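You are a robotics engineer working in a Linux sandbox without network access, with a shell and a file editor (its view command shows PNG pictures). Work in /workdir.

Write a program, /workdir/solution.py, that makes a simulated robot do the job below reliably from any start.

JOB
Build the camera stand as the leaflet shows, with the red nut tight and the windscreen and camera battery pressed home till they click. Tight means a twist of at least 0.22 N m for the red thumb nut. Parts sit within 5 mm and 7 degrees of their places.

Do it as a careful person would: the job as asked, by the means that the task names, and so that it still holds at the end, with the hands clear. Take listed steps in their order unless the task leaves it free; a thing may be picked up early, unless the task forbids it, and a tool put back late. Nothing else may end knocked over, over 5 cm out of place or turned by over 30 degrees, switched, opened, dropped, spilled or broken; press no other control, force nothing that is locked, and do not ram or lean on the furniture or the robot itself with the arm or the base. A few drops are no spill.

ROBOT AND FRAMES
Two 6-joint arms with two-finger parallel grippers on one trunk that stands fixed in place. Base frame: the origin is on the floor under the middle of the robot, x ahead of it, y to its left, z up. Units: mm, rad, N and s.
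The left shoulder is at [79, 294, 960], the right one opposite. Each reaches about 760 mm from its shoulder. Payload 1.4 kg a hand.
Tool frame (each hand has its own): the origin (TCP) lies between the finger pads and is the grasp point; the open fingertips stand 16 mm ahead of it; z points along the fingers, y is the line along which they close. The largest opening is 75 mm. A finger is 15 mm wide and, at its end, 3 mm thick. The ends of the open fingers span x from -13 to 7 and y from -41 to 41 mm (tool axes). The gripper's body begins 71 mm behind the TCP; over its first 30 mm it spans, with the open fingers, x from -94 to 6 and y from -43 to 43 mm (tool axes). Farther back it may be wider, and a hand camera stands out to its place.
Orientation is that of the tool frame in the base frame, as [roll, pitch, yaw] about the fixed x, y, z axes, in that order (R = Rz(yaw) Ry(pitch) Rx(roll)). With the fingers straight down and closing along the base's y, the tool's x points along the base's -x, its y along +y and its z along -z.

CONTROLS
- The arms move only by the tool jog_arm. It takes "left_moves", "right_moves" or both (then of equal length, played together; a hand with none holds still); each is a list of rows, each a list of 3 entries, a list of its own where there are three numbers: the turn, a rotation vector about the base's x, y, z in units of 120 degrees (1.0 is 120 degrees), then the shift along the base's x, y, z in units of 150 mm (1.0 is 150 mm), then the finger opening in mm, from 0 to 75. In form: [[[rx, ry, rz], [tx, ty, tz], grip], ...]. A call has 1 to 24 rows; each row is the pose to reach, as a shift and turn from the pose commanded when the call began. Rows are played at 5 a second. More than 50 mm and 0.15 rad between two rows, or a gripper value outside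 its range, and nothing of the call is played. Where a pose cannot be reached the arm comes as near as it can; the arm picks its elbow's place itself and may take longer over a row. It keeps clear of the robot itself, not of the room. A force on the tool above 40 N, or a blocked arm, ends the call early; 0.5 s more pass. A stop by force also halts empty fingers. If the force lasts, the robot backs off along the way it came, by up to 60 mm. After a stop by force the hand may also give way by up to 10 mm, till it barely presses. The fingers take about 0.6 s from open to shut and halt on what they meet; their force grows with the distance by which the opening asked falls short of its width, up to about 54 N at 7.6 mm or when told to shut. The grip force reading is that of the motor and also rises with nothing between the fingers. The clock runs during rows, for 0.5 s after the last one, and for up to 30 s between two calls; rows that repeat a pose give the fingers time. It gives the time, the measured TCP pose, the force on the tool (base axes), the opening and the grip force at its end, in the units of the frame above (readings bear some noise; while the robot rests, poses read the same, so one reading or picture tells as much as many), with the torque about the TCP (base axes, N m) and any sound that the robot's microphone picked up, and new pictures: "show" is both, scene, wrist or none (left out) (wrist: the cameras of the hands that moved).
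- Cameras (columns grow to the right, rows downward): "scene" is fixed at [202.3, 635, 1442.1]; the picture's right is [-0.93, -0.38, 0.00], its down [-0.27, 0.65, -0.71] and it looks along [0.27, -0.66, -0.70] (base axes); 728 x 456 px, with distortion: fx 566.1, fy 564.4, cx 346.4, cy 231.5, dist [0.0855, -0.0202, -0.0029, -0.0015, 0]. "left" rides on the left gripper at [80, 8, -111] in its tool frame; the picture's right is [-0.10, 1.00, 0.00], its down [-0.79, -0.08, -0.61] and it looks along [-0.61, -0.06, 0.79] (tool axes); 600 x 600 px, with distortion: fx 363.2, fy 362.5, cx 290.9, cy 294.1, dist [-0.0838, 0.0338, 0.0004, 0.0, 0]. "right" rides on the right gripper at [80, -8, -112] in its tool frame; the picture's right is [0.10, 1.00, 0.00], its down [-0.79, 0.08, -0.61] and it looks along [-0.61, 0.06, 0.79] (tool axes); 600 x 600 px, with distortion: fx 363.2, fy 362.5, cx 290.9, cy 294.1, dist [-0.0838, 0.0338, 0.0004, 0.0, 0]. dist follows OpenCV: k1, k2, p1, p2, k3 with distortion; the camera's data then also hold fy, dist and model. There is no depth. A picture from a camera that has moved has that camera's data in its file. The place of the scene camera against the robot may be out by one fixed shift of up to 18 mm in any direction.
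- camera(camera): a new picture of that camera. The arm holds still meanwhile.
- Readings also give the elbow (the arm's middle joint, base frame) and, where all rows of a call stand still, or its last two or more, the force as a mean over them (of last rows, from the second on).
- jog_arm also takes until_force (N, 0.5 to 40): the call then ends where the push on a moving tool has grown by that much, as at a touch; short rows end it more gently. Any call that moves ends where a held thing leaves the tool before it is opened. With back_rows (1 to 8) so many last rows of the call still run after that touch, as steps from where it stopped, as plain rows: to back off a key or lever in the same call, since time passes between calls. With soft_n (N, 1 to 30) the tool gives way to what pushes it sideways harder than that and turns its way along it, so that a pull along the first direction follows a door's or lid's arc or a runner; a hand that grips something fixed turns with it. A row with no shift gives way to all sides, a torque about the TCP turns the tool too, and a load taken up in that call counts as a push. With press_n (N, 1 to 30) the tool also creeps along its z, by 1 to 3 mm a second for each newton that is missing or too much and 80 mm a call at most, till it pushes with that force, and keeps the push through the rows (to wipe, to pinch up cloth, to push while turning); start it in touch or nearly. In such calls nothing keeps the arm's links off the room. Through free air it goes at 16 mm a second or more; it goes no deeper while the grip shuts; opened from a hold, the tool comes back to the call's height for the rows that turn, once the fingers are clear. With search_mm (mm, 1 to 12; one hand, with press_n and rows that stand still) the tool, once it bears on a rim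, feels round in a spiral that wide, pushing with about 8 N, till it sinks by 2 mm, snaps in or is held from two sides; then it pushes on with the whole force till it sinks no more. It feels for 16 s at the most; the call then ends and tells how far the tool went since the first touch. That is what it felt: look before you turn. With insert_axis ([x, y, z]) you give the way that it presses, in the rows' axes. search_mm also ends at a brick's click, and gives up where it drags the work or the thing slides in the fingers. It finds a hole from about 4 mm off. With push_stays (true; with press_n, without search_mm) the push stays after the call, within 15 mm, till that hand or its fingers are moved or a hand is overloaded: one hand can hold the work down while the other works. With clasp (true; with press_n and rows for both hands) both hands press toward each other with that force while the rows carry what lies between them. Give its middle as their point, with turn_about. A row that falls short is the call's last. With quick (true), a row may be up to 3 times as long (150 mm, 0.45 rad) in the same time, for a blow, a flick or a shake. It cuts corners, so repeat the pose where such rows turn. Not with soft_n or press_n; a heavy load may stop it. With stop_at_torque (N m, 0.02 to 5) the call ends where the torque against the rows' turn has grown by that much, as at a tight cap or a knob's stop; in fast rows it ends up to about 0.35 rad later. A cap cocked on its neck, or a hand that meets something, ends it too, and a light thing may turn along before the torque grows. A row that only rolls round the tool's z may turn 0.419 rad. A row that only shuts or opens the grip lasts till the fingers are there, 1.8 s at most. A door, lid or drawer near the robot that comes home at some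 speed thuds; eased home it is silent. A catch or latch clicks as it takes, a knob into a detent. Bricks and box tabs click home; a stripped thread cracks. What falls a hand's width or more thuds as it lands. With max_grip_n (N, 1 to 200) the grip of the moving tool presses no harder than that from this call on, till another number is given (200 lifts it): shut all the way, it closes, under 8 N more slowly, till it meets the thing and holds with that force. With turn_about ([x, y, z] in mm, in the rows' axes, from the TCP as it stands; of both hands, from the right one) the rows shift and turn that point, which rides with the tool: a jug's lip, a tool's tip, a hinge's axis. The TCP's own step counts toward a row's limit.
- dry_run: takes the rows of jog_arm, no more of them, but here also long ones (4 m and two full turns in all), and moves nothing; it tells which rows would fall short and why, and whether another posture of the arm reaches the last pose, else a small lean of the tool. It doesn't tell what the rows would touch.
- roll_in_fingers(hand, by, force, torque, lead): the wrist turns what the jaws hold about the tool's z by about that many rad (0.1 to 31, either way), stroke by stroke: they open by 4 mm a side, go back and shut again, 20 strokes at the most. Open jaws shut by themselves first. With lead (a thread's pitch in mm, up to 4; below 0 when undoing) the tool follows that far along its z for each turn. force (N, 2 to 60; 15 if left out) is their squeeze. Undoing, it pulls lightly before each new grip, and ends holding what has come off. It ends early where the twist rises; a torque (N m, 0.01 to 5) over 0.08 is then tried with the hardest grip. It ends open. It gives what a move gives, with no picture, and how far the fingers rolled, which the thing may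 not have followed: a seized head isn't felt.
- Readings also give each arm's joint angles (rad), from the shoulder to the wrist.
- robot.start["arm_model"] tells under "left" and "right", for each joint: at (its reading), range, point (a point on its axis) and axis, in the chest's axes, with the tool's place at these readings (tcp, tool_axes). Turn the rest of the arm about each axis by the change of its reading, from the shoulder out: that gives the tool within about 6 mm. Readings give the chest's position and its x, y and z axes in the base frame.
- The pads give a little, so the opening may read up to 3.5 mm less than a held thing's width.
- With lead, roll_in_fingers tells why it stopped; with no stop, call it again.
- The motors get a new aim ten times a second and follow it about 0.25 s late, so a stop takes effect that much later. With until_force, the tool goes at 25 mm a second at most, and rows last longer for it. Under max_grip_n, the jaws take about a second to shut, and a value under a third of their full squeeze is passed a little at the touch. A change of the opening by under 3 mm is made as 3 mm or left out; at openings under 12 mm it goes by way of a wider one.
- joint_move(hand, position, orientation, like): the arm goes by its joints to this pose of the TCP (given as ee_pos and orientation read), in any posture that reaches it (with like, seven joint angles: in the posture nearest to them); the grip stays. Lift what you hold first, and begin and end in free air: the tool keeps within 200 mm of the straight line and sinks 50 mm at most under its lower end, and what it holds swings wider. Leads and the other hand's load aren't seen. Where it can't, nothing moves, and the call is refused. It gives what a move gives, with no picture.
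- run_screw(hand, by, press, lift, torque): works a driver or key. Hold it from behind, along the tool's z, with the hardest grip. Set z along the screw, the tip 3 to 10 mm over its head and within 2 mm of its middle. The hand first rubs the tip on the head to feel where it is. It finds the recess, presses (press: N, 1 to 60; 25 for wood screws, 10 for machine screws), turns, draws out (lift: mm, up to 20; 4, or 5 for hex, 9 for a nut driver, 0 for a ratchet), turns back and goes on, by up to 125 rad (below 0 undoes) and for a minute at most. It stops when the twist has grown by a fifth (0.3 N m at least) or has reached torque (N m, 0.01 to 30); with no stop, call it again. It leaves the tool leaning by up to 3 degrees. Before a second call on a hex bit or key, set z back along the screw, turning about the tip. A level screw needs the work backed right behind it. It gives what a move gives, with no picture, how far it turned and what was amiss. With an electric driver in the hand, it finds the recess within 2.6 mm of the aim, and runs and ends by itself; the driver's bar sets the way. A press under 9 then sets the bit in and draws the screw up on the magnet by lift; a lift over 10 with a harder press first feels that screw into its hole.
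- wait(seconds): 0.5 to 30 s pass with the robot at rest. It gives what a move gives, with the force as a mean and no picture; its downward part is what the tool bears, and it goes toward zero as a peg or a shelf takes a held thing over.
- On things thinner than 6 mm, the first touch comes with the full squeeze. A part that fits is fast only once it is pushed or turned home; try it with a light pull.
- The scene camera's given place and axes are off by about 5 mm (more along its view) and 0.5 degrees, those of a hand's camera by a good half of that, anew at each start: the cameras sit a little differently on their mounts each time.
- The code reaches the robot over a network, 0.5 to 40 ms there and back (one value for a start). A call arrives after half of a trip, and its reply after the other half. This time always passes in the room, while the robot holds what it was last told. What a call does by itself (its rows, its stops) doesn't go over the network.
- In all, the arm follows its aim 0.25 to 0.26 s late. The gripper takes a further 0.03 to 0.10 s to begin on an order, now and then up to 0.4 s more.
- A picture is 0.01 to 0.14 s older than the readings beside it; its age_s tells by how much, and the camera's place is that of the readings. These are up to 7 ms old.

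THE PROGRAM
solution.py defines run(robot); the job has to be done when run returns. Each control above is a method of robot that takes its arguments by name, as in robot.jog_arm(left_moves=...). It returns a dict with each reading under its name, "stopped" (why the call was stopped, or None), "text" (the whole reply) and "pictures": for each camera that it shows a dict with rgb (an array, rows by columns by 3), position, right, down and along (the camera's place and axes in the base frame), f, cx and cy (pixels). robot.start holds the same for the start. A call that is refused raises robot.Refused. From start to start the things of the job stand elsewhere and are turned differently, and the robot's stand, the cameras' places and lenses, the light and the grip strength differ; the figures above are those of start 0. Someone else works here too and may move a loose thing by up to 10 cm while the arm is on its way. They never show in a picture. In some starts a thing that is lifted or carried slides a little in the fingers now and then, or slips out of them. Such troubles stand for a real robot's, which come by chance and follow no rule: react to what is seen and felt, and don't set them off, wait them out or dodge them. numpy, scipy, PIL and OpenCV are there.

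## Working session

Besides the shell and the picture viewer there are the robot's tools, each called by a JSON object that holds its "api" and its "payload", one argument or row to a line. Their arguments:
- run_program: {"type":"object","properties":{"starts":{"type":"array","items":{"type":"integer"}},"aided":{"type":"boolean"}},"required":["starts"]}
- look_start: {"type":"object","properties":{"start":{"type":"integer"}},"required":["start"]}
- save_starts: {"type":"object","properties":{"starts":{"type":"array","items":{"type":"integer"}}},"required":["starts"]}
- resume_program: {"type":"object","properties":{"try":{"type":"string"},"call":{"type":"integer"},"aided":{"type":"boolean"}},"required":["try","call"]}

Start 0 reads:
time: 0.0
left_ee_pos: [346.9, 192.5, 969.1]
left_orientation: [3.14, 0.008, 3.138]
left_wrist_force: [-1.1, 0.4, 0.0]
left_wrist_torque: [0.02, -0.04, -0.01]
left_width: 75.0
left_gripper_force: 0.1
left_joint angles: [0.318, 0.283, 0.0, 1.543, 1.307, 1.574, 0.312]
left_elbow: [149.2, 270.9, 1214.0]
right_ee_pos: [262.6, -455.6, 990.8]
right_orientation: [-3.134, 0.0, 3.136]
right_wrist_force: [-0.3, -0.4, 0.7]
right_wrist_torque: [-0.03, -0.01, 0.02]
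right_width: 75.0
right_gripper_force: 0.0
right_joint angles: [-0.56, 0.07, 0.0, 1.71, 1.358, 1.576, -0.555]
right_elbow: [92.8, -319.8, 1222.8]
chest position: [0.0, -0.1, 960.0]
chest axes: [[1.0, 0.0, 0.0], [0.0, 1.0, 0.0], [0.0, 0.0, 1.0]]
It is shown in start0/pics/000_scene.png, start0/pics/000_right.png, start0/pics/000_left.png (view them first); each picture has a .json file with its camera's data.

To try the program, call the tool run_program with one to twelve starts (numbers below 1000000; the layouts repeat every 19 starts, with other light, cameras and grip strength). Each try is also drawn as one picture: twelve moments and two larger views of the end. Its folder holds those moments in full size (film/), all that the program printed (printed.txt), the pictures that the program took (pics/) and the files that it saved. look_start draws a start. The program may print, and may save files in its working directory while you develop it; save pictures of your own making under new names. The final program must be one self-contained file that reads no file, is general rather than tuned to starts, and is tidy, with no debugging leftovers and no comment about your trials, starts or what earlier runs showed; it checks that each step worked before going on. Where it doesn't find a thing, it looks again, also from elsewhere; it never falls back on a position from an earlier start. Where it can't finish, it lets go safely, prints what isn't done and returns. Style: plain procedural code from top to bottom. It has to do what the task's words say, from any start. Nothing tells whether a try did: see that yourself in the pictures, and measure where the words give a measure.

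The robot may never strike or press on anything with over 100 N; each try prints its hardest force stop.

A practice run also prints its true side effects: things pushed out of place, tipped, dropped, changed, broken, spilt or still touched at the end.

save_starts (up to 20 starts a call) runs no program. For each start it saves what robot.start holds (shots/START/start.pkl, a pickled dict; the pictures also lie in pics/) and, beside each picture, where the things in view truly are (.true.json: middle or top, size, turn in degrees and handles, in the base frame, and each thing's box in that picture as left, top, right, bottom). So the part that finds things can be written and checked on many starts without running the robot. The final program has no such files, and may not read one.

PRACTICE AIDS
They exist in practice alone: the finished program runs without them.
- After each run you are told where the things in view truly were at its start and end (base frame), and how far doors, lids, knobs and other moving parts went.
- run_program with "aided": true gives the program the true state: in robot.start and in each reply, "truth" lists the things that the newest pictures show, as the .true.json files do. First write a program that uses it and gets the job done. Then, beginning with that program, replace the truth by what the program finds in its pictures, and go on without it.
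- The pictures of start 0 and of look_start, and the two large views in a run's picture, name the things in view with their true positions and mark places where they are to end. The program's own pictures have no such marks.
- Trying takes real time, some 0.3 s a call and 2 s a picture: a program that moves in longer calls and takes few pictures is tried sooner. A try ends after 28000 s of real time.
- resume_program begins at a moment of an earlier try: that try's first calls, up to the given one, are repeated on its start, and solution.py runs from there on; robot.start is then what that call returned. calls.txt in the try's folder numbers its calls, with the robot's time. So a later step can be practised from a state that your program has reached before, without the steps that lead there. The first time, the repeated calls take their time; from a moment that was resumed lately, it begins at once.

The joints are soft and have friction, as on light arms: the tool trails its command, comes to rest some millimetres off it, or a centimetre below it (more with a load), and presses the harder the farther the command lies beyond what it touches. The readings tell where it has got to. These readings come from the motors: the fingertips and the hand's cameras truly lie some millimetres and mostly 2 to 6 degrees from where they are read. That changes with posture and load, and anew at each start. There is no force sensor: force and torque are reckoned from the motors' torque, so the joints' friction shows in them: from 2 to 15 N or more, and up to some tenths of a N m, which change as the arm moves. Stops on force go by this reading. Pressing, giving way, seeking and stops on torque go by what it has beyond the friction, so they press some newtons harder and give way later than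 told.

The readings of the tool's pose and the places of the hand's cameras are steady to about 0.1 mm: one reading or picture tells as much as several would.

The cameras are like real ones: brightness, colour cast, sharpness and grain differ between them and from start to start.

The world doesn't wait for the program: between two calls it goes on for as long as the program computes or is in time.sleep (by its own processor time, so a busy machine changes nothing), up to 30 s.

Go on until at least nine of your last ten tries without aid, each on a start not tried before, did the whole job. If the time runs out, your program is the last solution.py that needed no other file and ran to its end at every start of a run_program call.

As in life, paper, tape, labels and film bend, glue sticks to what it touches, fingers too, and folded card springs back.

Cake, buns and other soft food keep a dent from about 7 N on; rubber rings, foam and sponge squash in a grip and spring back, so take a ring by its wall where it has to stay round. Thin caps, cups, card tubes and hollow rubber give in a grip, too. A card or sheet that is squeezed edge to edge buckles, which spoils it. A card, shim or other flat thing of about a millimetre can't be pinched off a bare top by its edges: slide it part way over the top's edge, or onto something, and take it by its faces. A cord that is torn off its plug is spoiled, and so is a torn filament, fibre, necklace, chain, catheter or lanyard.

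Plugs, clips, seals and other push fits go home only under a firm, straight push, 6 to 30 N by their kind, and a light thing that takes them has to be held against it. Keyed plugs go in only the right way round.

```bash
cd /workdir; ls -laR . | head -50; nproc; free -g; python3 -V; pip list 2>/dev/null | head -60
```

```text
.:
total 16
drwxr-xr-x  4 agent agent 4096 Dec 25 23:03 .
drwxr-xr-x 22 root  root  4096 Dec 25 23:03 ..
drwxr-xr-x  2 agent agent 4096 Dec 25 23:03 pics
drwxr-xr-x  3 agent agent 4096 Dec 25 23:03 start0

./pics:
total 8
drwxr-xr-x 2 agent agent 4096 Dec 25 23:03 .
drwxr-xr-x 4 agent agent 4096 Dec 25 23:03 ..

./start0:
total 12
drwxr-xr-x 3 agent agent 4096 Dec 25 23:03 .
drwxr-xr-x 4 agent agent 4096 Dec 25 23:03 ..
drwxr-xr-x 2 agent agent 4096 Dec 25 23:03 pics

./start0/pics:
total 1392
drwxr-xr-x 2 agent agent   4096 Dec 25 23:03 .
drwxr-xr-x 3 agent agent   4096 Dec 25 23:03 ..
-rw-r--r-- 1 agent agent    271 Jan  1  1970 000_left.json
-rw-r--r-- 1 agent agent 488872 Jan  1  1970 000_left.png
-rw-r--r-- 1 agent agent    272 Jan  1  1970 000_right.json
-rw-r--r-- 1 agent agent 418171 Jan  1  1970 000_right.png
-rw-r--r-- 1 agent agent    274 Jan  1  1970 000_scene.json
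-rw-r--r-- 1 agent agent 487976 Jan  1  1970 000_scene.png
2
               total        used        free      shared  buff/cache   available
Mem:               3           0           3           0           0           3
Swap:              0           0           0
Python 3.13.15
```

View /workdir/start0/pics/000_scene.png

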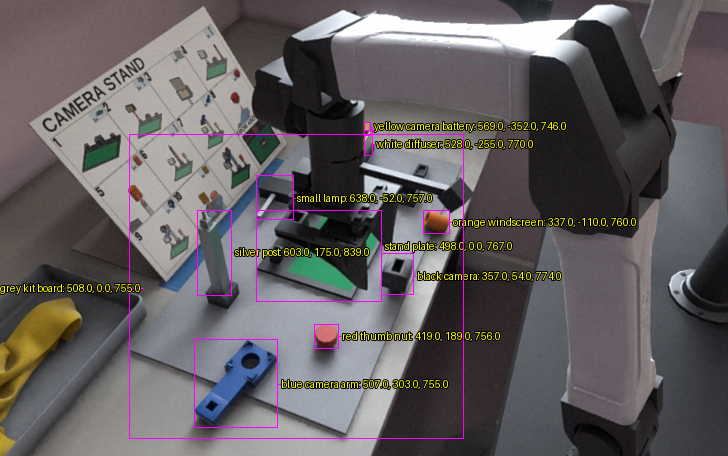

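View /workdir/start0/pics/000_left.png

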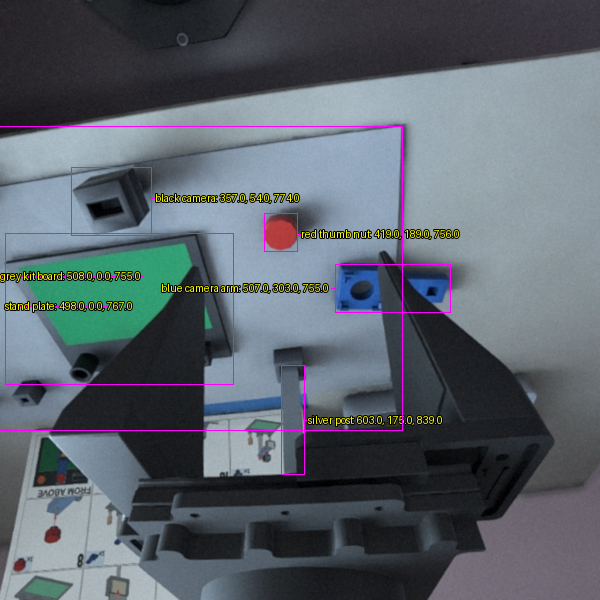

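View /workdir/start0/pics/000_right.png

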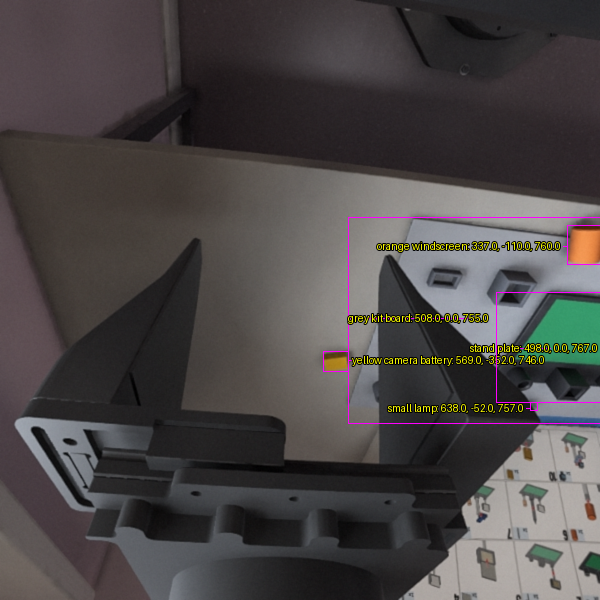

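{"api": "save_starts", "payload": {
  "starts": [0,1,2,3,4,5,6,7,8,9,10,11,12,13,14,15,16,17,18]
}}

```text
shots/0: start.pkl, pics/000_scene.true.json, pics/000_right.true.json, pics/000_left.true.json
shots/1: start.pkl, pics/000_scene.true.json, pics/000_right.true.json, pics/000_left.true.json
shots/2: start.pkl, pics/000_scene.true.json, pics/000_right.true.json, pics/000_left.true.json
shots/3: start.pkl, pics/000_scene.true.json, pics/000_right.true.json, pics/000_left.true.json
shots/4: start.pkl, pics/000_scene.true.json, pics/000_right.true.json, pics/000_left.true.json
shots/5: start.pkl, pics/000_scene.true.json, pics/000_right.true.json, pics/000_left.true.json
shots/6: start.pkl, pics/000_scene.true.json, pics/000_right.true.json, pics/000_left.true.json
shots/7: start.pkl, pics/000_scene.true.json, pics/000_right.true.json, pics/000_left.true.json
shots/8: start.pkl, pics/000_scene.true.json, pics/000_right.true.json, pics/000_left.true.json
shots/9: start.pkl, pics/000_scene.true.json, pics/000_right.true.json, pics/000_left.true.json
shots/10: start.pkl, pics/000_scene.true.json, pics/000_right.true.json, pics/000_left.true.json
shots/11: start.pkl, pics/000_scene.true.json, pics/000_right.true.json, pics/000_left.true.json
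shots/12: start.pkl, pics/000_scene.true.json, pics/000_right.true.json, pics/000_left.true.json
shots/13: start.pkl, pics/000_scene.true.json, pics/000_right.true.json, pics/000_left.true.json
shots/14: start.pkl, pics/000_scene.true.json, pics/000_right.true.json, pics/000_left.true.json
shots/15: start.pkl, pics/000_scene.true.json, pics/000_right.true.json, pics/000_left.true.json
shots/16: start.pkl, pics/000_scene.true.json, pics/000_right.true.json, pics/000_left.true.json
shots/17: start.pkl, pics/000_scene.true.json, pics/000_right.true.json, pics/000_left.true.json
shots/18: start.pkl, pics/000_scene.true.json, pics/000_right.true.json, pics/000_left.true.json
```

```bash
cd /workdir; cat start0/pics/*.json; python3 -c "
import numpy, scipy, PIL, cv2; print(numpy.__version__, scipy.__version__, PIL.__version__, cv2.__version__)"; python3 -c "import matplotlib" ; python3 -c "import torch"; python3 -c "import sklearn"; python3 -c "import numba"; which gcc g++ cc
```

```text
{"position": [265.9, 198.6, 1080.0], "right": [0.1015, 0.9949, 0.0002], "down": [0.7814, -0.0798, 0.619], "along": [0.6158, -0.0626, -0.7855], "f": 363.2, "cx": 290.9, "cy": 294.1, "fy": 362.5, "dist": [-0.0838, 0.0338, 0.0004, 0.0, 0], "model": "radial", "age_s": 0.096}{"position": [182.9, -463.8, 1102.4], "right": [-0.0923, 0.9957, -0.009], "down": [0.7874, 0.0785, 0.6115], "along": [0.6096, 0.0494, -0.7912], "f": 363.2, "cx": 290.9, "cy": 294.1, "fy": 362.5, "dist": [-0.0838, 0.0338, 0.0004, 0.0, 0], "model": "radial", "age_s": 0.113}{"position": [202.3, 635.0, 1442.1], "right": [-0.9254, -0.3791, 0.0], "down": [-0.2669, 0.6516, -0.71], "along": [0.2692, -0.657, -0.7042], "f": 566.1, "cx": 346.4, "cy": 231.5, "fy": 564.4, "dist": [0.0855, -0.0202, -0.0029, -0.0015, 0], "model": "radial",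 "age_s": 0.089}2.3.5 1.16.1 12.3.0 4.12.0Traceback (most recent call last):
  File "<string>", line 1, in <module>
    import matplotlib
ModuleNotFoundError: No module named 'matplotlib'
Traceback (most recent call last):
  File "<string>", line 1, in <module>
    import torch
ModuleNotFoundError: No module named 'torch'
Traceback (most recent call last):
  File "<string>", line 1, in <module>
    import sklearn
ModuleNotFoundError: No module named 'sklearn'
Traceback (most recent call last):
  File "<string>", line 1, in <module>
    import numba
ModuleNotFoundError: No module named 'numba'
which: no gcc in (/usr/local/sbin:/usr/local/bin:/usr/sbin:/usr/bin:/sbin:/bin)
which: no g++ in (/usr/local/sbin:/usr/local/bin:/usr/sbin:/usr/bin:/sbin:/bin)
which: no cc in (/usr/local/sbin:/usr/local/bin:/usr/sbin:/usr/bin:/sbin:/bin)
```

```bash
cd /workdir; ls shots/0 shots/0/pics; cat shots/0/pics/000_scene.true.json; echo; python3 -c "
import pickle
d=pickle.load(open('shots/0/start.pkl','rb'))
for k,v in d.items():
    if k=='pictures':
        for c,p in v.items(): print(c,{a:(b if a!='rgb' else b.shape) for a,b in p.items()})
    else: print(k,repr(v))
"
```

```text
shots/0:
pics
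start.pkl

shots/0/pics:
000_left.json
000_left.png
000_left.true.json
000_right.json
000_right.png
000_right.true.json
000_scene.json
000_scene.png
000_scene.true.json
{"time_s": 0.0, "things": [{"name": "silver post", "centre": [603.0, 175.0, 839.0], "size": [20.0, 20.0, 188.0], "yaw": -90.0, "tilt": 0, "foot_top_z": [745.0, 933.0], "box": [197, 210, 231, 295]}, {"name": "blue camera arm", "centre": [507.0, 303.0, 755.0], "size": [52.0, 122.0, 21.0], "yaw": -9.0, "tilt": 0, "foot_top_z": [745.0, 766.0], "box": [194, 339, 277, 427]}, {"name": "black camera", "centre": [357.0, 54.0, 774.0], "size": [40.0, 40.0, 58.0], "yaw": 93.0, "tilt": 0, "foot_top_z": [745.0, 803.0], "box": [381, 253, 413, 294]}, {"name": "small lamp", "centre": [638.0, -52.0, 757.0], "size": [62.0, 23.0, 104.0], "yaw": 3.0, "tilt": 90, "foot_top_z": [745.0, 768.0], "box": [256, 175, 293, 219]}, {"name": "white diffuser", "centre": [528.0, -255.0, 770.0], "size": [55.0, 3.0, 51.0], "yaw": -90.0, "tilt": 0, "foot_top_z": [745.0, 796.0], "box": [364, 130, 372, 155]}, {"name": "red thumb nut", "centre": [419.0, 189.0, 756.0], "size": [34.0, 32.0, 22.0], "yaw": -26.0, "tilt": 0, "foot_top_z": [745.0, 767.0], "box": [314, 324, 338, 348]}, {"name": "yellow camera battery", "centre": [569.0, -352.0, 746.0], "size": [25.0, 11.0, 33.0], "yaw": -163.0, "tilt": 90, "foot_top_z": [740.0, 751.0], "box": [364, 122, 370, 135]}, {"name": "orange windscreen", "centre": [337.0, -110.0, 760.0], "size": [30.0, 29.0, 38.0], "yaw": -77.0, "tilt": 108, "foot_top_z": [739.0, 780.0], "box": [423, 210, 449, 233]}, {"name": "stand plate", "centre": [498.0, 0.0, 767.0], "size": [210.0, 170.0, 44.0], "yaw": -90.0, "tilt": 0, "foot_top_z": [745.0, 789.0], "box": [256, 210, 381, 301]}, {"name": "grey kit board", "centre": [508.0,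 0.0, 755.0], "size": [620.0, 340.0, 31.0], "yaw": -90.0, "tilt": 0, "foot_top_z": [740.0, 771.0], "box": [129, 134, 463, 438]}]}
stopped None
text 'time: 0.0\nleft_ee_pos: [346.9, 192.5, 969.1]\nleft_orientation: [3.14, 0.008, 3.138]\nleft_wrist_force: [-1.1, 0.4, 0.0]\nleft_wrist_torque: [0.02, -0.04, -0.01]\nleft_width: 75.0\nleft_gripper_force: 0.1\nleft_joint angles: [0.318, 0.283, 0.0, 1.543, 1.307, 1.574, 0.312]\nleft_elbow: [149.2, 270.9, 1214.0]\nright_ee_pos: [262.6, -455.6, 990.8]\nright_orientation: [-3.134, 0.0, 3.136]\nright_wrist_force: [-0.3, -0.4, 0.7]\nright_wrist_torque: [-0.03, -0.01, 0.02]\nright_width: 75.0\nright_gripper_force: 0.0\nright_joint angles: [-0.56, 0.07, 0.0, 1.71, 1.358, 1.576, -0.555]\nright_elbow: [92.8, -319.8, 1222.8]\nchest position: [0.0, -0.1, 960.0]\nchest axes: [[1.0, 0.0, 0.0], [0.0, 1.0, 0.0], [0.0, 0.0, 1.0]]'
time 0.0
left_ee_pos [346.9, 192.5, 969.1]
left_orientation [3.14, 0.008, 3.138]
left_wrist_force [-1.1, 0.4, 0.0]
left_wrist_torque [0.02, -0.04, -0.01]
left_width 75.0
left_gripper_force 0.1
left_joint angles [0.318, 0.283, 0.0, 1.543, 1.307, 1.574, 0.312]
left_elbow [149.2, 270.9, 1214.0]
right_ee_pos [262.6, -455.6, 990.8]
right_orientation [-3.134, 0.0, 3.136]
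right_wrist_force [-0.3, -0.4, 0.7]
right_wrist_torque [-0.03, -0.01, 0.02]
right_width 75.0
right_gripper_force 0.0
right_joint angles [-0.56, 0.07, 0.0, 1.71, 1.358, 1.576, -0.555]
right_elbow [92.8, -319.8, 1222.8]
chest position [0.0, -0.1, 960.0]
chest axes [[1.0, 0.0, 0.0], [0.0, 1.0, 0.0], [0.0, 0.0, 1.0]]
scene {'position': array([ 202.3,  635. , 1442.1]), 'right': array([-0.9254, -0.3791,  0.    ]), 'down': array([-0.2669,  0.6516, -0.71  ]), 'along': array([ 0.2692, -0.657 , -0.7042]), 'f': 566.1, 'cx': 346.4, 'cy': 231.5, 'fy': 564.4, 'dist': array([ 0.0855, -0.0202, -0.0029, -0.0015,  0.    ]), 'model': 'radial', 'age_s': 0.089, 'rgb': (456, 728, 3)}
right {'position': array([ 182.9, -463.8, 1102.4]), 'right': array([-0.0923,  0.9957, -0.009 ]), 'down': array([0.7874, 0.0785, 0.6115]), 'along': array([ 0.6096,  0.0494, -0.7912]), 'f': 363.2, 'cx': 290.9, 'cy': 294.1, 'fy': 362.5, 'dist': array([-0.0838,  0.0338,  0.0004,  0.    ,  0.    ]), 'model': 'radial', 'age_s': 0.113, 'rgb': (600, 600, 3)}
left {'position': array([ 265.9,  198.6, 1080. ]), 'right': array([1.015e-01, 9.949e-01, 2.000e-04]), 'down': array([ 0.7814, -0.0798,  0.619 ]), 'along': array([ 0.6158, -0.0626, -0.7855]), 'f': 363.2, 'cx': 290.9, 'cy': 294.1, 'fy': 362.5, 'dist': array([-0.0838,  0.0338,  0.0004,  0.    ,  0.    ]), 'model': 'radial', 'age_s': 0.096, 'rgb': (600, 600, 3)}
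arm_model {'left': {'at': [0.31678, 0.28292, 0.0, 1.54305, 1.30795, 1.57516, 0.31311], 'range': [[-2.58309, 3.01942], [-1.53589, 2.05949], [0.0, 0.0], [0.03491, 3.05433], [-1.53589, 1.53589], [0.03491, 3.10669], [-2.05949, 2.05949]], 'point': [[60.0, 300.0, -40.9], [79.0, 293.7, 0.0], [79.0, 293.7, 0.0], [149.0, 270.8, 253.5], [388.7, 192.2, 249.7], [426.7, 179.7, 176.1], [389.5, 192.1, 140.5]], 'axis': [[0.0, 0.0, -1.0], [0.3116, 0.9502, 0.0], [0.0, 0.0, 0.0], [0.3116, 0.9502, 0.0], [0.3116, 0.9502, 0.0], [0.9502, -0.3116, 0.0077], [-0.0087, -0.0017, 1.0]], 'slides': [False, False, False, False, False, False, False], 'tcp': [346.7, 192.5, 9.1], 'tool_axes': [[-1.0, 0.0037, -0.0087], [0.0037, 1.0, 0.0017], [0.0087, 0.0017, -1.0]]}, 'right': {'at': [-0.56025, 0.07051, 0.0, 1.71007, 1.35734, 1.5769, -0.55536], 'range': [[-2.58309, 3.01942], [-1.53589, 2.05949], [0.0, 0.0], [0.03491, 3.05433], [-1.53589, 1.53589], [0.03491, 3.10669], [-2.05949, 2.05949]], 'point': [[60.0, -300.0, -40.9], [77.0, -310.6, 0.0], [77.0, -310.6, 0.0], [92.7, -320.5, 263.3], [306.3, -454.4, 271.0], [340.0, -475.6, 197.2], [306.5, -454.9, 161.7]], 'axis': [[0.0, 0.0, 1.0], [0.5313, 0.8472, 0.0], [0.0, 0.0, 0.0], [0.5313, 0.8472, 0.0], [0.5313, 0.8472, 0.0], [-0.8472, 0.5313, -0.0037], [-0.0001, -0.0071, -1.0]], 'slides': [False, False, False, False, False, False, False], 'tcp': [262.5, -455.6, 30.7], 'tool_axes': [[-1.0, 0.0048, 0.0001], [0.0048, 1.0, -0.0071], [-0.0001, -0.0071, -1.0]]}}
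```

```bash
cd /workdir; mkdir -p tmp; python3 -c "
import cv2,numpy as np
for n,rng in enumerate([range(0,6),range(6,12),range(12,18)]):
    ims=[cv2.imread(f'shots/{i}/pics/000_scene.png') for i in rng]
    print([i.shape for i in ims])
    cv2.imwrite(f'tmp/m{n}.png',np.vstack([np.hstack(ims[i:i+2]) for i in (0,2,4)]))
"
```

```text
[(456, 728, 3), (456, 728, 3), (456, 728, 3), (456, 728, 3), (456, 728, 3), (456, 728, 3)]
[(456, 728, 3), (456, 728, 3), (456, 728, 3), (456, 728, 3), (456, 728, 3), (456, 728, 3)]
[(456, 728, 3), (456, 728, 3), (456, 728, 3), (456, 728, 3), (456, 728, 3), (456, 728, 3)]
```

View /workdir/tmp/m0.png

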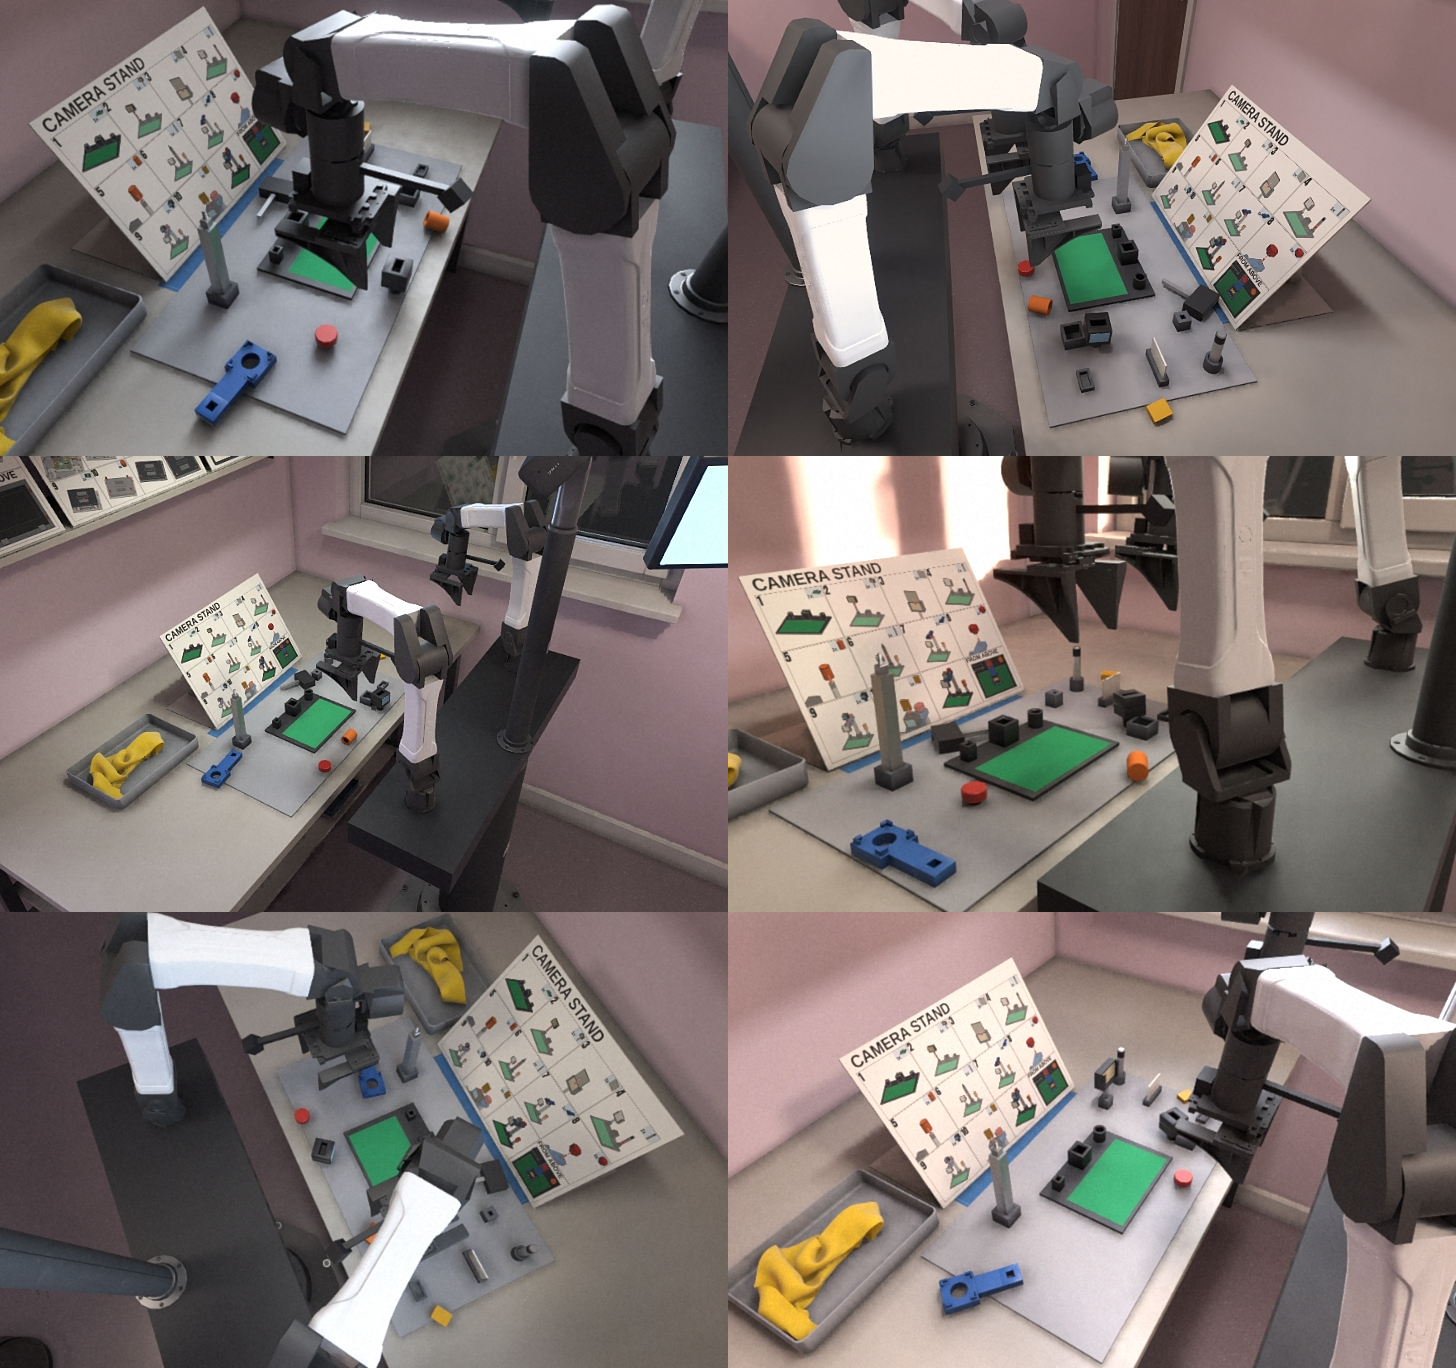

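View /workdir/tmp/m1.png

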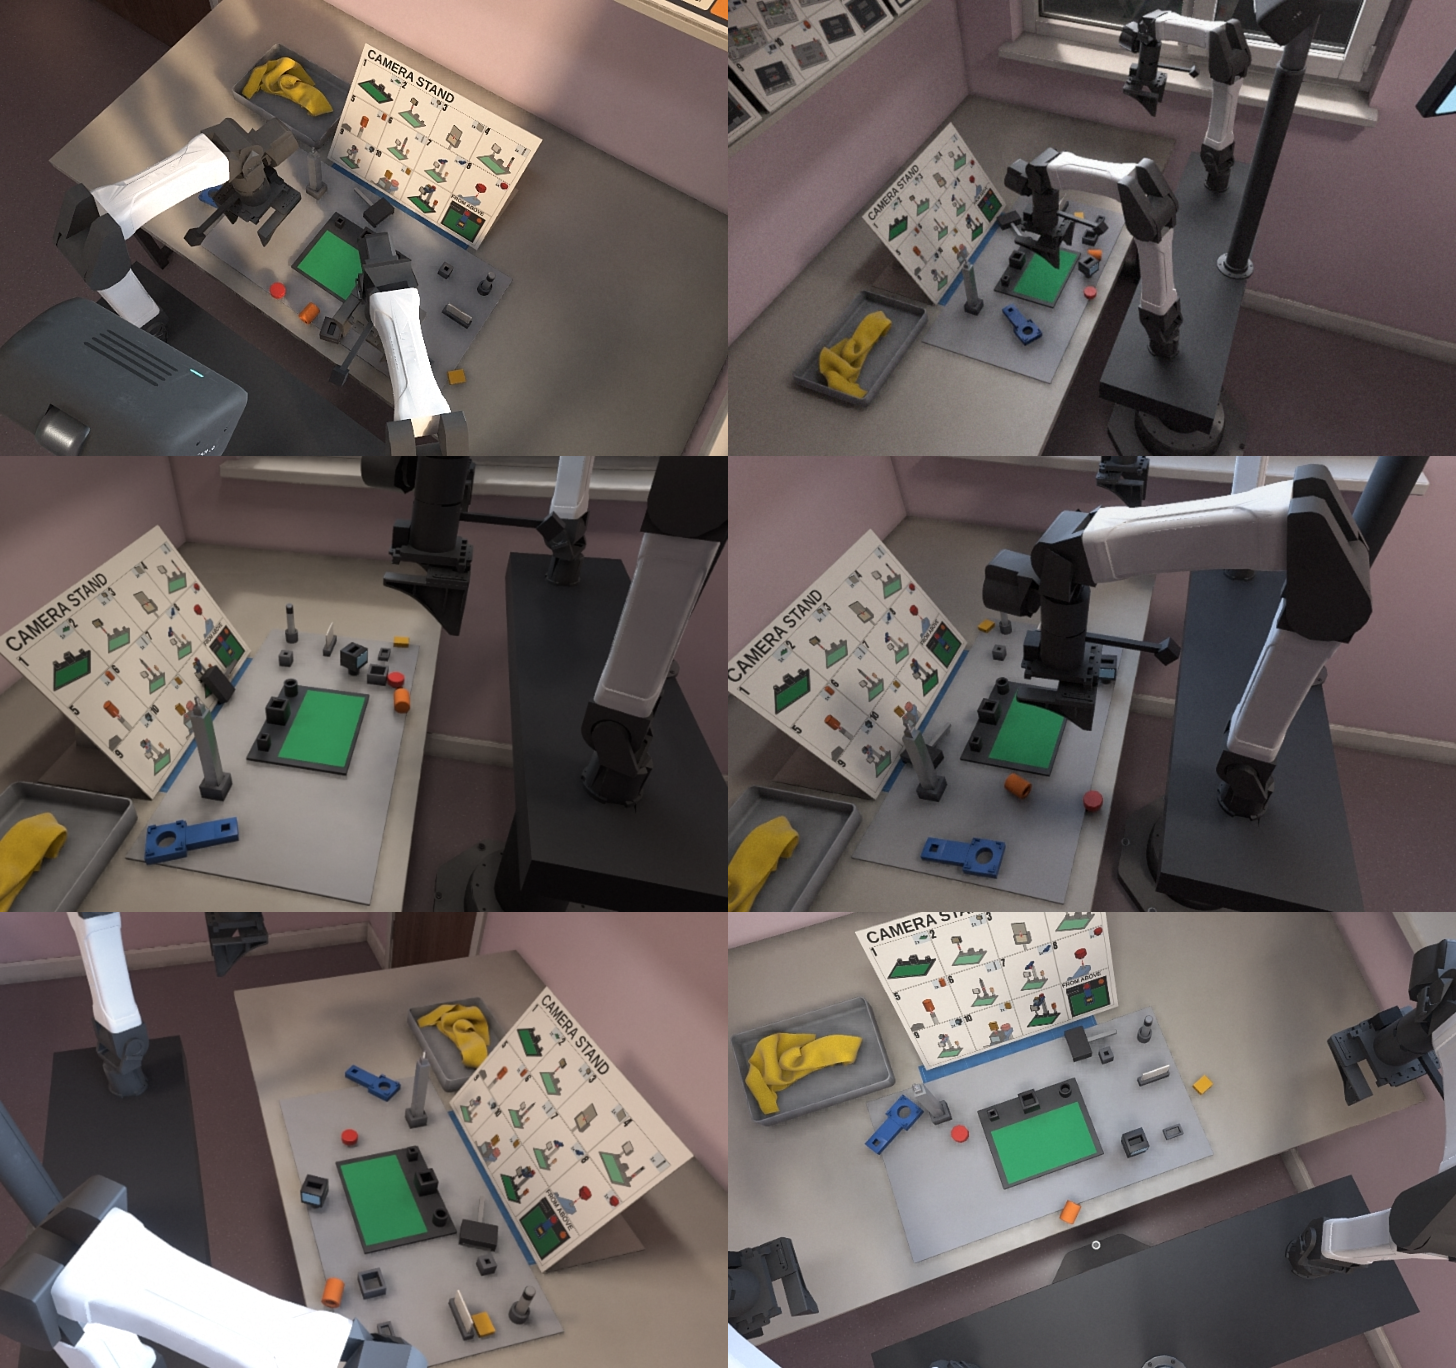

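```bash
cd /workdir; python3 -c "
import json,pickle
T={}
for i in range(19):
    th={}
    for c in ('scene','left','right'):
        for t in json.load(open(f'shots/{i}/pics/000_{c}.true.json'))['things']:
            th[t['name']]=t
    T[i]=th
names=sorted({n for t in T.values() for n in t})
for n in names:
    print(n)
    for i in range(19):
        t=T[i].get(n)
        if t: print('  ',i,[int(v) for v in t['centre']],[int(v) for v in t['size']],t['yaw'],t['tilt'],t['foot_top_z'],{k:v for k,v in t.items() if k not in ('name','centre','size','yaw','tilt','foot_top_z','box')} or '')
"
```

```text
black camera
   0 [357, 54, 774] [40, 40, 58] 93.0 0 [745.0, 803.0] 
   1 [395, -182, 775] [40, 40, 58] -6.0 5 [744.0, 806.0] 
   2 [363, -56, 774] [40, 40, 58] -101.0 0 [745.0, 803.0] 
   3 [392, -80, 775] [40, 40, 58] 61.0 5 [744.0, 806.0] 
   4 [305, 123, 774] [40, 40, 58] 52.0 0 [745.0, 803.0] 
   5 [441, -211, 775] [40, 40, 58] -26.0 3 [745.0, 806.0] 
   6 [291, 38, 774] [40, 40, 58] -162.0 0 [745.0, 803.0] 
   7 [318, 63, 774] [40, 40, 58] -115.0 0 [745.0, 803.0] 
   8 [459, -27, 774] [40, 40, 58] -115.0 0 [745.0, 803.0] 
   9 [308, -7, 774] [40, 40, 58] -172.0 0 [745.0, 803.0] 
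   10 [355, 22, 774] [40, 40, 58] -31.0 0 [745.0, 803.0] 
   11 [358, -115, 776] [40, 40, 58] -90.0 0 [747.0, 805.0] 
   12 [246, -10, 774] [40, 40, 58] -141.0 0 [745.0, 803.0] 
   13 [354, -7, 774] [40, 40, 58] -121.0 0 [745.0, 803.0] 
   14 [364, 96, 774] [40, 40, 58] -60.0 0 [745.0, 803.0] 
   15 [358, -115, 776] [40, 40, 58] -90.0 0 [747.0, 805.0] 
   16 [292, 21, 774] [40, 40, 58] -178.0 0 [745.0, 803.0] 
   17 [289, 42, 774] [40, 40, 58] 11.0 0 [745.0, 803.0] 
   18 [372, -71, 774] [40, 40, 58] -18.0 0 [745.0, 803.0] 
blue camera arm
   0 [507, 303, 755] [52, 122, 21] -9.0 0 [745.0, 766.0] 
   1 [508, 363, 753] [52, 122, 21] -172.0 3 [740.0, 766.0] 
   2 [577, 376, 755] [52, 122, 21] -173.0 0 [745.0, 766.0] 
   3 [398, 380, 755] [52, 122, 21] 92.0 0 [745.0, 766.0] 
   4 [476, 265, 755] [52, 122, 21] -12.0 0 [745.0, 766.0] 
   5 [553, 254, 755] [52, 122, 21] 141.0 0 [745.0, 766.0] 
   6 [409, 429, 754] [52, 122, 21] -172.0 3 [740.0, 769.0] 
   7 [421, 281, 755] [52, 122, 21] -123.0 0 [745.0, 766.0] 
   8 [598, 416, 755] [52, 122, 21] 115.0 0 [745.0, 766.0] 
   9 [458, 424, 755] [52, 122, 21] -87.0 0 [745.0, 766.0] 
   10 [545, 308, 755] [52, 122, 21] 39.0 0 [745.0, 766.0] 
   11 [559, 321, 755] [52, 122, 21] 32.0 0 [745.0, 766.0] 
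   12 [398, 335, 755] [52, 122, 21] 9.0 0 [745.0, 766.0] 
   13 [464, 147, 755] [52, 122, 21] -103.0 0 [745.0, 766.0] 
   14 [523, 285, 755] [52, 122, 21] -179.0 0 [745.0, 766.0] 
   15 [547, 338, 755] [52, 122, 21] -91.0 0 [745.0, 766.0] 
   16 [547, 284, 755] [52, 122, 21] 97.0 0 [745.0, 766.0] 
   17 [497, 185, 755] [52, 122, 21] 0.0 0 [745.0, 766.0] 
   18 [504, 239, 755] [52, 122, 21] 155.0 0 [745.0, 766.0] 
grey kit board
   0 [508, 0, 755] [620, 340, 31] -90.0 0 [740.0, 771.0] 
   1 [458, 0, 755] [620, 340, 31] -90.0 0 [740.0, 771.0] 
   2 [508, 100, 755] [620, 340, 31] -90.0 0 [740.0, 771.0] 
   3 [458, 100, 755] [620, 340, 31] -90.0 0 [740.0, 771.0] 
   4 [458, 50, 755] [620, 340, 31] -90.0 0 [740.0, 771.0] 
   5 [508, -50, 755] [620, 340, 31] -90.0 0 [740.0, 771.0] 
   6 [458, 100, 755] [620, 340, 31] -90.0 0 [740.0, 771.0] 
   7 [458, 100, 755] [620, 340, 31] -90.0 0 [740.0, 771.0] 
   8 [508, 150, 755] [620, 340, 31] -90.0 0 [740.0, 771.0] 
   9 [458, 150, 755] [620, 340, 31] -90.0 0 [740.0, 771.0] 
   12 [408, 50, 755] [620, 340, 31] -90.0 0 [740.0, 771.0] 
   13 [508, -50, 755] [620, 340, 31] -90.0 0 [740.0, 771.0] 
   14 [508, 100, 755] [620, 340, 31] -90.0 0 [740.0, 771.0] 
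   15 [458, 50, 755] [620, 340, 31] -90.0 0 [740.0, 771.0] 
   16 [458, 0, 755] [620, 340, 31] -90.0 0 [740.0, 771.0] 
   17 [458, -50, 755] [620, 340, 31] -90.0 0 [740.0, 771.0] 
   18 [508, 0, 755] [620, 340, 31] -90.0 0 [740.0, 771.0] 
orange windscreen
   0 [337, -110, 760] [30, 29, 38] -77.0 108 [739.0, 780.0] 
   1 [314, -86, 759] [30, 29, 38] -120.0 90 [745.0, 774.0] 
   2 [364, 110, 759] [30, 29, 38] 1.0 90 [745.0, 774.0] 
   3 [293, 59, 759] [30, 29, 38] -147.0 90 [745.0, 774.0] 
   4 [326, -70, 759] [30, 29, 38] -60.0 90 [745.0, 774.0] 
   5 [354, -227, 759] [30, 29, 38] -57.0 90 [745.0, 774.0] 
   6 [299, 104, 759] [30, 29, 38] 86.0 90 [745.0, 774.0] 
   7 [323, -2, 759] [30, 29, 38] 106.0 90 [745.0, 774.0] 
   8 [350, 61, 759] [30, 29, 38] -171.0 90 [745.0, 774.0] 
   9 [410, 292, 759] [30, 29, 38] 68.0 90 [745.0, 774.0] 
   10 [343, -166, 759] [30, 29, 38] 153.0 90 [745.0, 774.0] 
   11 [276, 48, 757] [30, 29, 38] -135.0 98 [739.0, 776.0] 
   12 [226, -71, 757] [30, 29, 38] -137.0 98 [739.0, 776.0] 
   13 [468, -191, 759] [30, 29, 38] -13.0 90 [745.0, 774.0] 
   14 [368, 170, 759] [30, 29, 38] 129.0 90 [745.0, 774.0] 
   15 [303, -38, 759] [30, 29, 38] -49.0 90 [745.0, 774.0] 
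   16 [401, -142, 759] [30, 29, 38] -19.0 90 [745.0, 774.0] 
   17 [459, -222, 759] [30, 29, 38] 148.0 90 [745.0, 774.0] 
   18 [361, -173, 759] [30, 29, 38] 150.0 90 [745.0, 774.0] 
red thumb nut
   0 [419, 189, 756] [34, 32, 22] -26.0 0 [745.0, 767.0] 
   1 [304, 15, 756] [34, 32, 22] 109.0 0 [745.0, 767.0] 
   2 [357, 239, 756] [34, 32, 22] -43.0 0 [745.0, 767.0] 
   3 [427, 247, 756] [34, 32, 22] 136.0 0 [745.0, 767.0] 
   4 [298, 224, 756] [34, 32, 22] -122.0 0 [745.0, 767.0] 
   5 [373, -107, 756] [34, 32, 22] -105.0 0 [745.0, 767.0] 
   6 [300, 191, 756] [34, 32, 22] -31.0 0 [745.0, 767.0] 
   7 [289, 131, 756] [34, 32, 22] -81.0 0 [745.0, 767.0] 
   8 [370, -3, 756] [34, 32, 22] 158.0 0 [745.0, 767.0] 
   9 [278, 290, 751] [34, 32, 22] -15.0 0 [740.0, 762.0] 
   10 [455, 154, 756] [34, 32, 22] -32.0 0 [745.0, 767.0] 
   11 [497, 200, 756] [34, 32, 22] 76.0 0 [745.0, 767.0] 
   12 [279, 202, 756] [34, 32, 22] 75.0 0 [745.0, 767.0] 
   13 [330, -142, 754] [34, 32, 22] 84.0 23 [737.0, 771.0] 
   14 [345, 242, 756] [34, 32, 22] 16.0 0 [745.0, 767.0] 
   15 [453, 203, 756] [34, 32, 22] 37.0 0 [745.0, 767.0] 
   16 [417, 138, 756] [34, 32, 22] -88.0 0 [745.0, 767.0] 
   17 [302, 101, 756] [34, 32, 22] -36.0 0 [745.0, 767.0] 
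   18 [542, 138, 756] [34, 32, 22] -102.0 0 [745.0, 767.0] 
silver microphone
   1 [568, -270, 789] [16, 16, 88] -90.0 0 [745.0, 833.0] 
   3 [568, -170, 789] [16, 16, 88] -90.0 0 [745.0, 833.0] 
   4 [568, -220, 789] [16, 16, 88] -90.0 0 [745.0, 833.0] 
   5 [618, -320, 789] [16, 16, 88] -90.0 0 [745.0, 833.0] 
   6 [568, -170, 789] [16, 16, 88] -90.0 0 [745.0, 833.0] 
   7 [568, -170, 789] [16, 16, 88] -90.0 0 [745.0, 833.0] 
   8 [618, -120, 789] [16, 16, 88] -90.0 0 [745.0, 833.0] 
   9 [568, -120, 789] [16, 16, 88] -90.0 0 [745.0, 833.0] 
   10 [618, -270, 789] [16, 16, 88] -90.0 0 [745.0, 833.0] 
   11 [568, -220, 789] [16, 16, 88] -90.0 0 [745.0, 833.0] 
   12 [518, -220, 789] [16, 16, 88] -90.0 0 [745.0, 833.0] 
   13 [618, -320, 789] [16, 16, 88] -90.0 0 [745.0, 833.0] 
   14 [618, -170, 789] [16, 16, 88] -90.0 0 [745.0, 833.0] 
   15 [568, -220, 789] [16, 16, 88] -90.0 0 [745.0, 833.0] 
   16 [568, -270, 789] [16, 16, 88] -90.0 0 [745.0, 833.0] 
   17 [568, -320, 789] [16, 16, 88] -90.0 0 [745.0, 833.0] 
   18 [618, -270, 789] [16, 16, 88] -90.0 0 [745.0, 833.0] 
silver post
   0 [603, 175, 839] [20, 20, 188] -90.0 0 [745.0, 933.0] 
   1 [553, 175, 839] [20, 20, 188] -90.0 0 [745.0, 933.0] 
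   2 [603, 275, 839] [20, 20, 188] -90.0 0 [745.0, 933.0] 
   3 [553, 275, 839] [20, 20, 188] -90.0 0 [745.0, 933.0] 
   4 [553, 225, 839] [20, 20, 188] -90.0 0 [745.0, 933.0] 
   5 [603, 125, 839] [20, 20, 188] -90.0 0 [745.0, 933.0] 
   6 [553, 275, 839] [20, 20, 188] -90.0 0 [745.0, 933.0] 
   7 [553, 275, 839] [20, 20, 188] -90.0 0 [745.0, 933.0] 
   8 [603, 325, 839] [20, 20, 188] -90.0 0 [745.0, 933.0] 
   9 [553, 325, 839] [20, 20, 188] -90.0 0 [745.0, 933.0] 
   10 [603, 175, 839] [20, 20, 188] -90.0 0 [745.0, 933.0] 
   11 [553, 225, 839] [20, 20, 188] -90.0 0 [745.0, 933.0] 
   12 [503, 225, 839] [20, 20, 188] -90.0 0 [745.0, 933.0] 
   13 [603, 125, 839] [20, 20, 188] -90.0 0 [745.0, 933.0] 
   14 [603, 275, 839] [20, 20, 188] -90.0 0 [745.0, 933.0] 
   15 [553, 225, 839] [20, 20, 188] -90.0 0 [745.0, 933.0] 
   16 [553, 175, 839] [20, 20, 188] -90.0 0 [745.0, 933.0] 
   17 [553, 125, 839] [20, 20, 188] -90.0 0 [745.0, 933.0] 
   18 [603, 175, 839] [20, 20, 188] -90.0 0 [745.0, 933.0] 
small lamp
   0 [638, -52, 757] [62, 23, 104] 3.0 90 [745.0, 768.0] 
   1 [587, -120, 757] [62, 23, 104] 35.0 90 [745.0, 768.0] 
   2 [635, -12, 757] [62, 23, 104] -26.0 90 [745.0, 768.0] 
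   3 [569, 120, 757] [62, 23, 104] 150.0 90 [745.0, 768.0] 
   4 [570, -60, 757] [62, 23, 104] 79.0 90 [745.0, 768.0] 
   5 [603, -230, 797] [62, 23, 104] -90.0 1 [745.0, 849.0] 
   6 [594, 152, 757] [62, 23, 104] -13.0 90 [745.0, 768.0] 
   7 [581, -29, 757] [62, 23, 104] 49.0 90 [745.0, 768.0] 
   8 [694, 71, 773] [62, 23, 104] -180.0 90 [740.0, 805.0] 
   9 [591, 236, 757] [62, 23, 104] 168.0 90 [745.0, 768.0] 
   10 [629, -94, 757] [62, 23, 104] -28.0 90 [745.0, 768.0] 
   11 [596, -117, 757] [62, 23, 104] 179.0 90 [745.0, 768.0] 
   12 [508, -55, 776] [62, 23, 104] -30.0 90 [745.0, 807.0] 
   13 [567, -206, 756] [62, 23, 104] -175.0 89 [744.0, 769.0] 
   14 [564, -78, 757] [62, 23, 104] -155.0 90 [745.0, 768.0] 
   15 [589, -63, 757] [62, 23, 104] -123.0 89 [744.0, 769.0] 
   16 [581, -177, 757] [62, 23, 104] -176.0 90 [745.0, 768.0] 
   17 [578, -230, 757] [62, 23, 104] 177.0 90 [745.0, 768.0] 
   18 [638, 65, 757] [62, 23, 104] -23.0 90 [745.0, 768.0] 
stand leaflet
   7 [745, 88, 873] [420, 193, 265] -90.0 0 [740.0, 1005.0] 
   12 [698, 11, 873] [420, 193, 265] -88.0 0 [740.0, 1005.0] 
stand plate
   0 [498, 0, 767] [210, 170, 44] -90.0 0 [745.0, 789.0] 
   1 [448, 0, 767] [210, 170, 44] -90.0 0 [745.0, 789.0] 
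   2 [498, 100, 767] [210, 170, 44] -90.0 0 [745.0, 789.0] 
   3 [448, 100, 767] [210, 170, 44] -90.0 0 [745.0, 789.0] 
   4 [448, 50, 767] [210, 170, 44] -90.0 0 [745.0, 789.0] 
   5 [498, -50, 767] [210, 170, 44] -90.0 0 [745.0, 789.0] 
   6 [448, 100, 767] [210, 170, 44] -90.0 0 [745.0, 789.0] 
   7 [448, 100, 767] [210, 170, 44] -90.0 0 [745.0, 789.0] 
   8 [498, 150, 767] [210, 170, 44] -90.0 0 [745.0, 789.0] 
   9 [448, 150, 767] [210, 170, 44] -90.0 0 [745.0, 789.0] 
   12 [398, 50, 767] [210, 170, 44] -90.0 0 [745.0, 789.0] 
   13 [498, -50, 767] [210, 170, 44] -90.0 0 [745.0, 789.0] 
   14 [498, 100, 767] [210, 170, 44] -90.0 0 [745.0, 789.0] 
   15 [448, 50, 767] [210, 170, 44] -90.0 0 [745.0, 789.0] 
   16 [448, 0, 767] [210, 170, 44] -90.0 0 [745.0, 789.0] 
   17 [448, -50, 767] [210, 170, 44] -90.0 0 [745.0, 789.0] 
   18 [498, 0, 767] [210, 170, 44] -90.0 0 [745.0, 789.0] 
white diffuser
   0 [528, -255, 770] [55, 3, 51] -90.0 0 [745.0, 796.0] 
   1 [478, -255, 770] [55, 3, 51] -90.0 0 [745.0, 796.0] 
   2 [528, -155, 770] [55, 3, 51] -90.0 0 [745.0, 796.0] 
   3 [478, -155, 770] [55, 3, 51] -90.0 0 [745.0, 796.0] 
   4 [478, -205, 770] [55, 3, 51] -90.0 0 [745.0, 796.0] 
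   5 [528, -305, 770] [55, 3, 51] -90.0 0 [745.0, 796.0] 
   6 [478, -155, 770] [55, 3, 51] -90.0 0 [745.0, 796.0] 
   7 [478, -155, 770] [55, 3, 51] -90.0 0 [745.0, 796.0] 
   8 [528, -105, 770] [55, 3, 51] -90.0 0 [745.0, 796.0] 
   9 [478, -105, 770] [55, 3, 51] -90.0 0 [745.0, 796.0] 
   10 [528, -255, 770] [55, 3, 51] -90.0 0 [745.0, 796.0] 
   11 [478, -205, 770] [55, 3, 51] -90.0 0 [745.0, 796.0] 
   12 [428, -205, 770] [55, 3, 51] -90.0 0 [745.0, 796.0] 
   13 [528, -305, 770] [55, 3, 51] -90.0 0 [745.0, 796.0] 
   14 [528, -155, 770] [55, 3, 51] -90.0 0 [745.0, 796.0] 
   15 [478, -205, 770] [55, 3, 51] -90.0 0 [745.0, 796.0] 
   16 [478, -255, 770] [55, 3, 51] -90.0 0 [745.0, 796.0] 
   17 [478, -305, 770] [55, 3, 51] -90.0 0 [745.0, 796.0] 
   18 [528, -255, 770] [55, 3, 51] -90.0 0 [745.0, 796.0] 
yellow camera battery
   0 [569, -352, 746] [25, 11, 33] -163.0 90 [740.0, 751.0] 
   1 [455, -325, 748] [25, 11, 33] -77.0 90 [740.0, 757.0] 
   2 [498, -289, 746] [25, 11, 33] 54.0 90 [740.0, 751.0] 
   3 [562, -276, 746] [25, 11, 33] 118.0 90 [740.0, 751.0] 
   4 [376, -258, 751] [25, 11, 33] 32.0 90 [745.0, 756.0] 
   5 [464, -341, 751] [25, 11, 33] 153.0 90 [745.0, 756.0] 
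   6 [369, -220, 749] [25, 11, 33] 46.0 97 [740.0, 758.0] 
   7 [420, -141, 751] [25, 11, 33] 24.0 90 [745.0, 756.0] 
   8 [379, -154, 751] [25, 11, 33] 95.0 90 [745.0, 756.0] 
   9 [616, -120, 751] [25, 11, 33] -18.0 90 [745.0, 756.0] 
   10 [557, -272, 751] [25, 11, 33] -179.0 90 [745.0, 756.0] 
   11 [429, -294, 746] [25, 11, 33] -158.0 90 [740.0, 751.0] 
   12 [263, -133, 751] [25, 11, 33] -70.0 90 [745.0, 756.0] 
   13 [448, -375, 748] [25, 11, 33] 73.0 91 [740.0, 757.0] 
   14 [419, -192, 751] [25, 11, 33] 81.0 90 [745.0, 756.0] 
   15 [358, -306, 746] [25, 11, 33] -145.0 90 [740.0, 751.0] 
   16 [426, -234, 751] [25, 11, 33] -35.0 90 [745.0, 756.0] 
   17 [565, -387, 746] [25, 11, 33] 90.0 90 [740.0, 751.0] 
   18 [478, -209, 751] [25, 11, 33] 34.0 90 [745.0, 756.0] 
```

```bash
cd /workdir; cat > solution.py <<'EOF'
import numpy as np, cv2, pickle
from scipy.spatial.transform import Rotation as Rot

def pose(r, h):
    return np.array(r[h+'_ee_pos']), Rot.from_euler('xyz', r[h+'_orientation']).as_matrix()
DOWN = np.diag([-1.0, 1.0, -1.0])
def run(robot):
    S = {'r': robot.start}
    log = []
    def go(h, p, R, grip=75):
        p0, R0 = pose(S['r'], h)
        d = np.array(p) - p0
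        w = Rot.from_matrix(R @ R0.T).as_rotvec()
        n = int(max(np.linalg.norm(d)/30, np.linalg.norm(w)/0.1, 1)) + 1
        n = min(n, 24)
        rows = [[list(w*k/n/np.radians(120)), list(d*k/n/150), grip] for k in range(1, n+1)]
        S['r'] = robot.jog_arm(**{h+'_moves': rows})
        print(S['r']['text'])
    def snap(h):
        r = robot.camera(camera=h)
        print(r.keys(), r['text'])
    def ori(yaw=0, tilt=0):
        return Rot.from_euler('z', yaw, degrees=True).as_matrix() @ Rot.from_euler('y', -tilt, degrees=True).as_matrix() @ DOWN
    # start 12: board 408,50 ; leaflet 698,11
    go('right', [300,-300,1000], ori())
    go('left', [400,200,1050], ori())
    for y in (150, 50, -50, -130):
        for (x,z,t) in ((670,960,35),(610,890,35)):
            if z<900 and y>100: continue
            go('left', [x-20,y,z+20], ori(0,t)); snap('left')
        go('left', [560,y,1020], ori(0,20))
EOF
```

```text
(no output)
```

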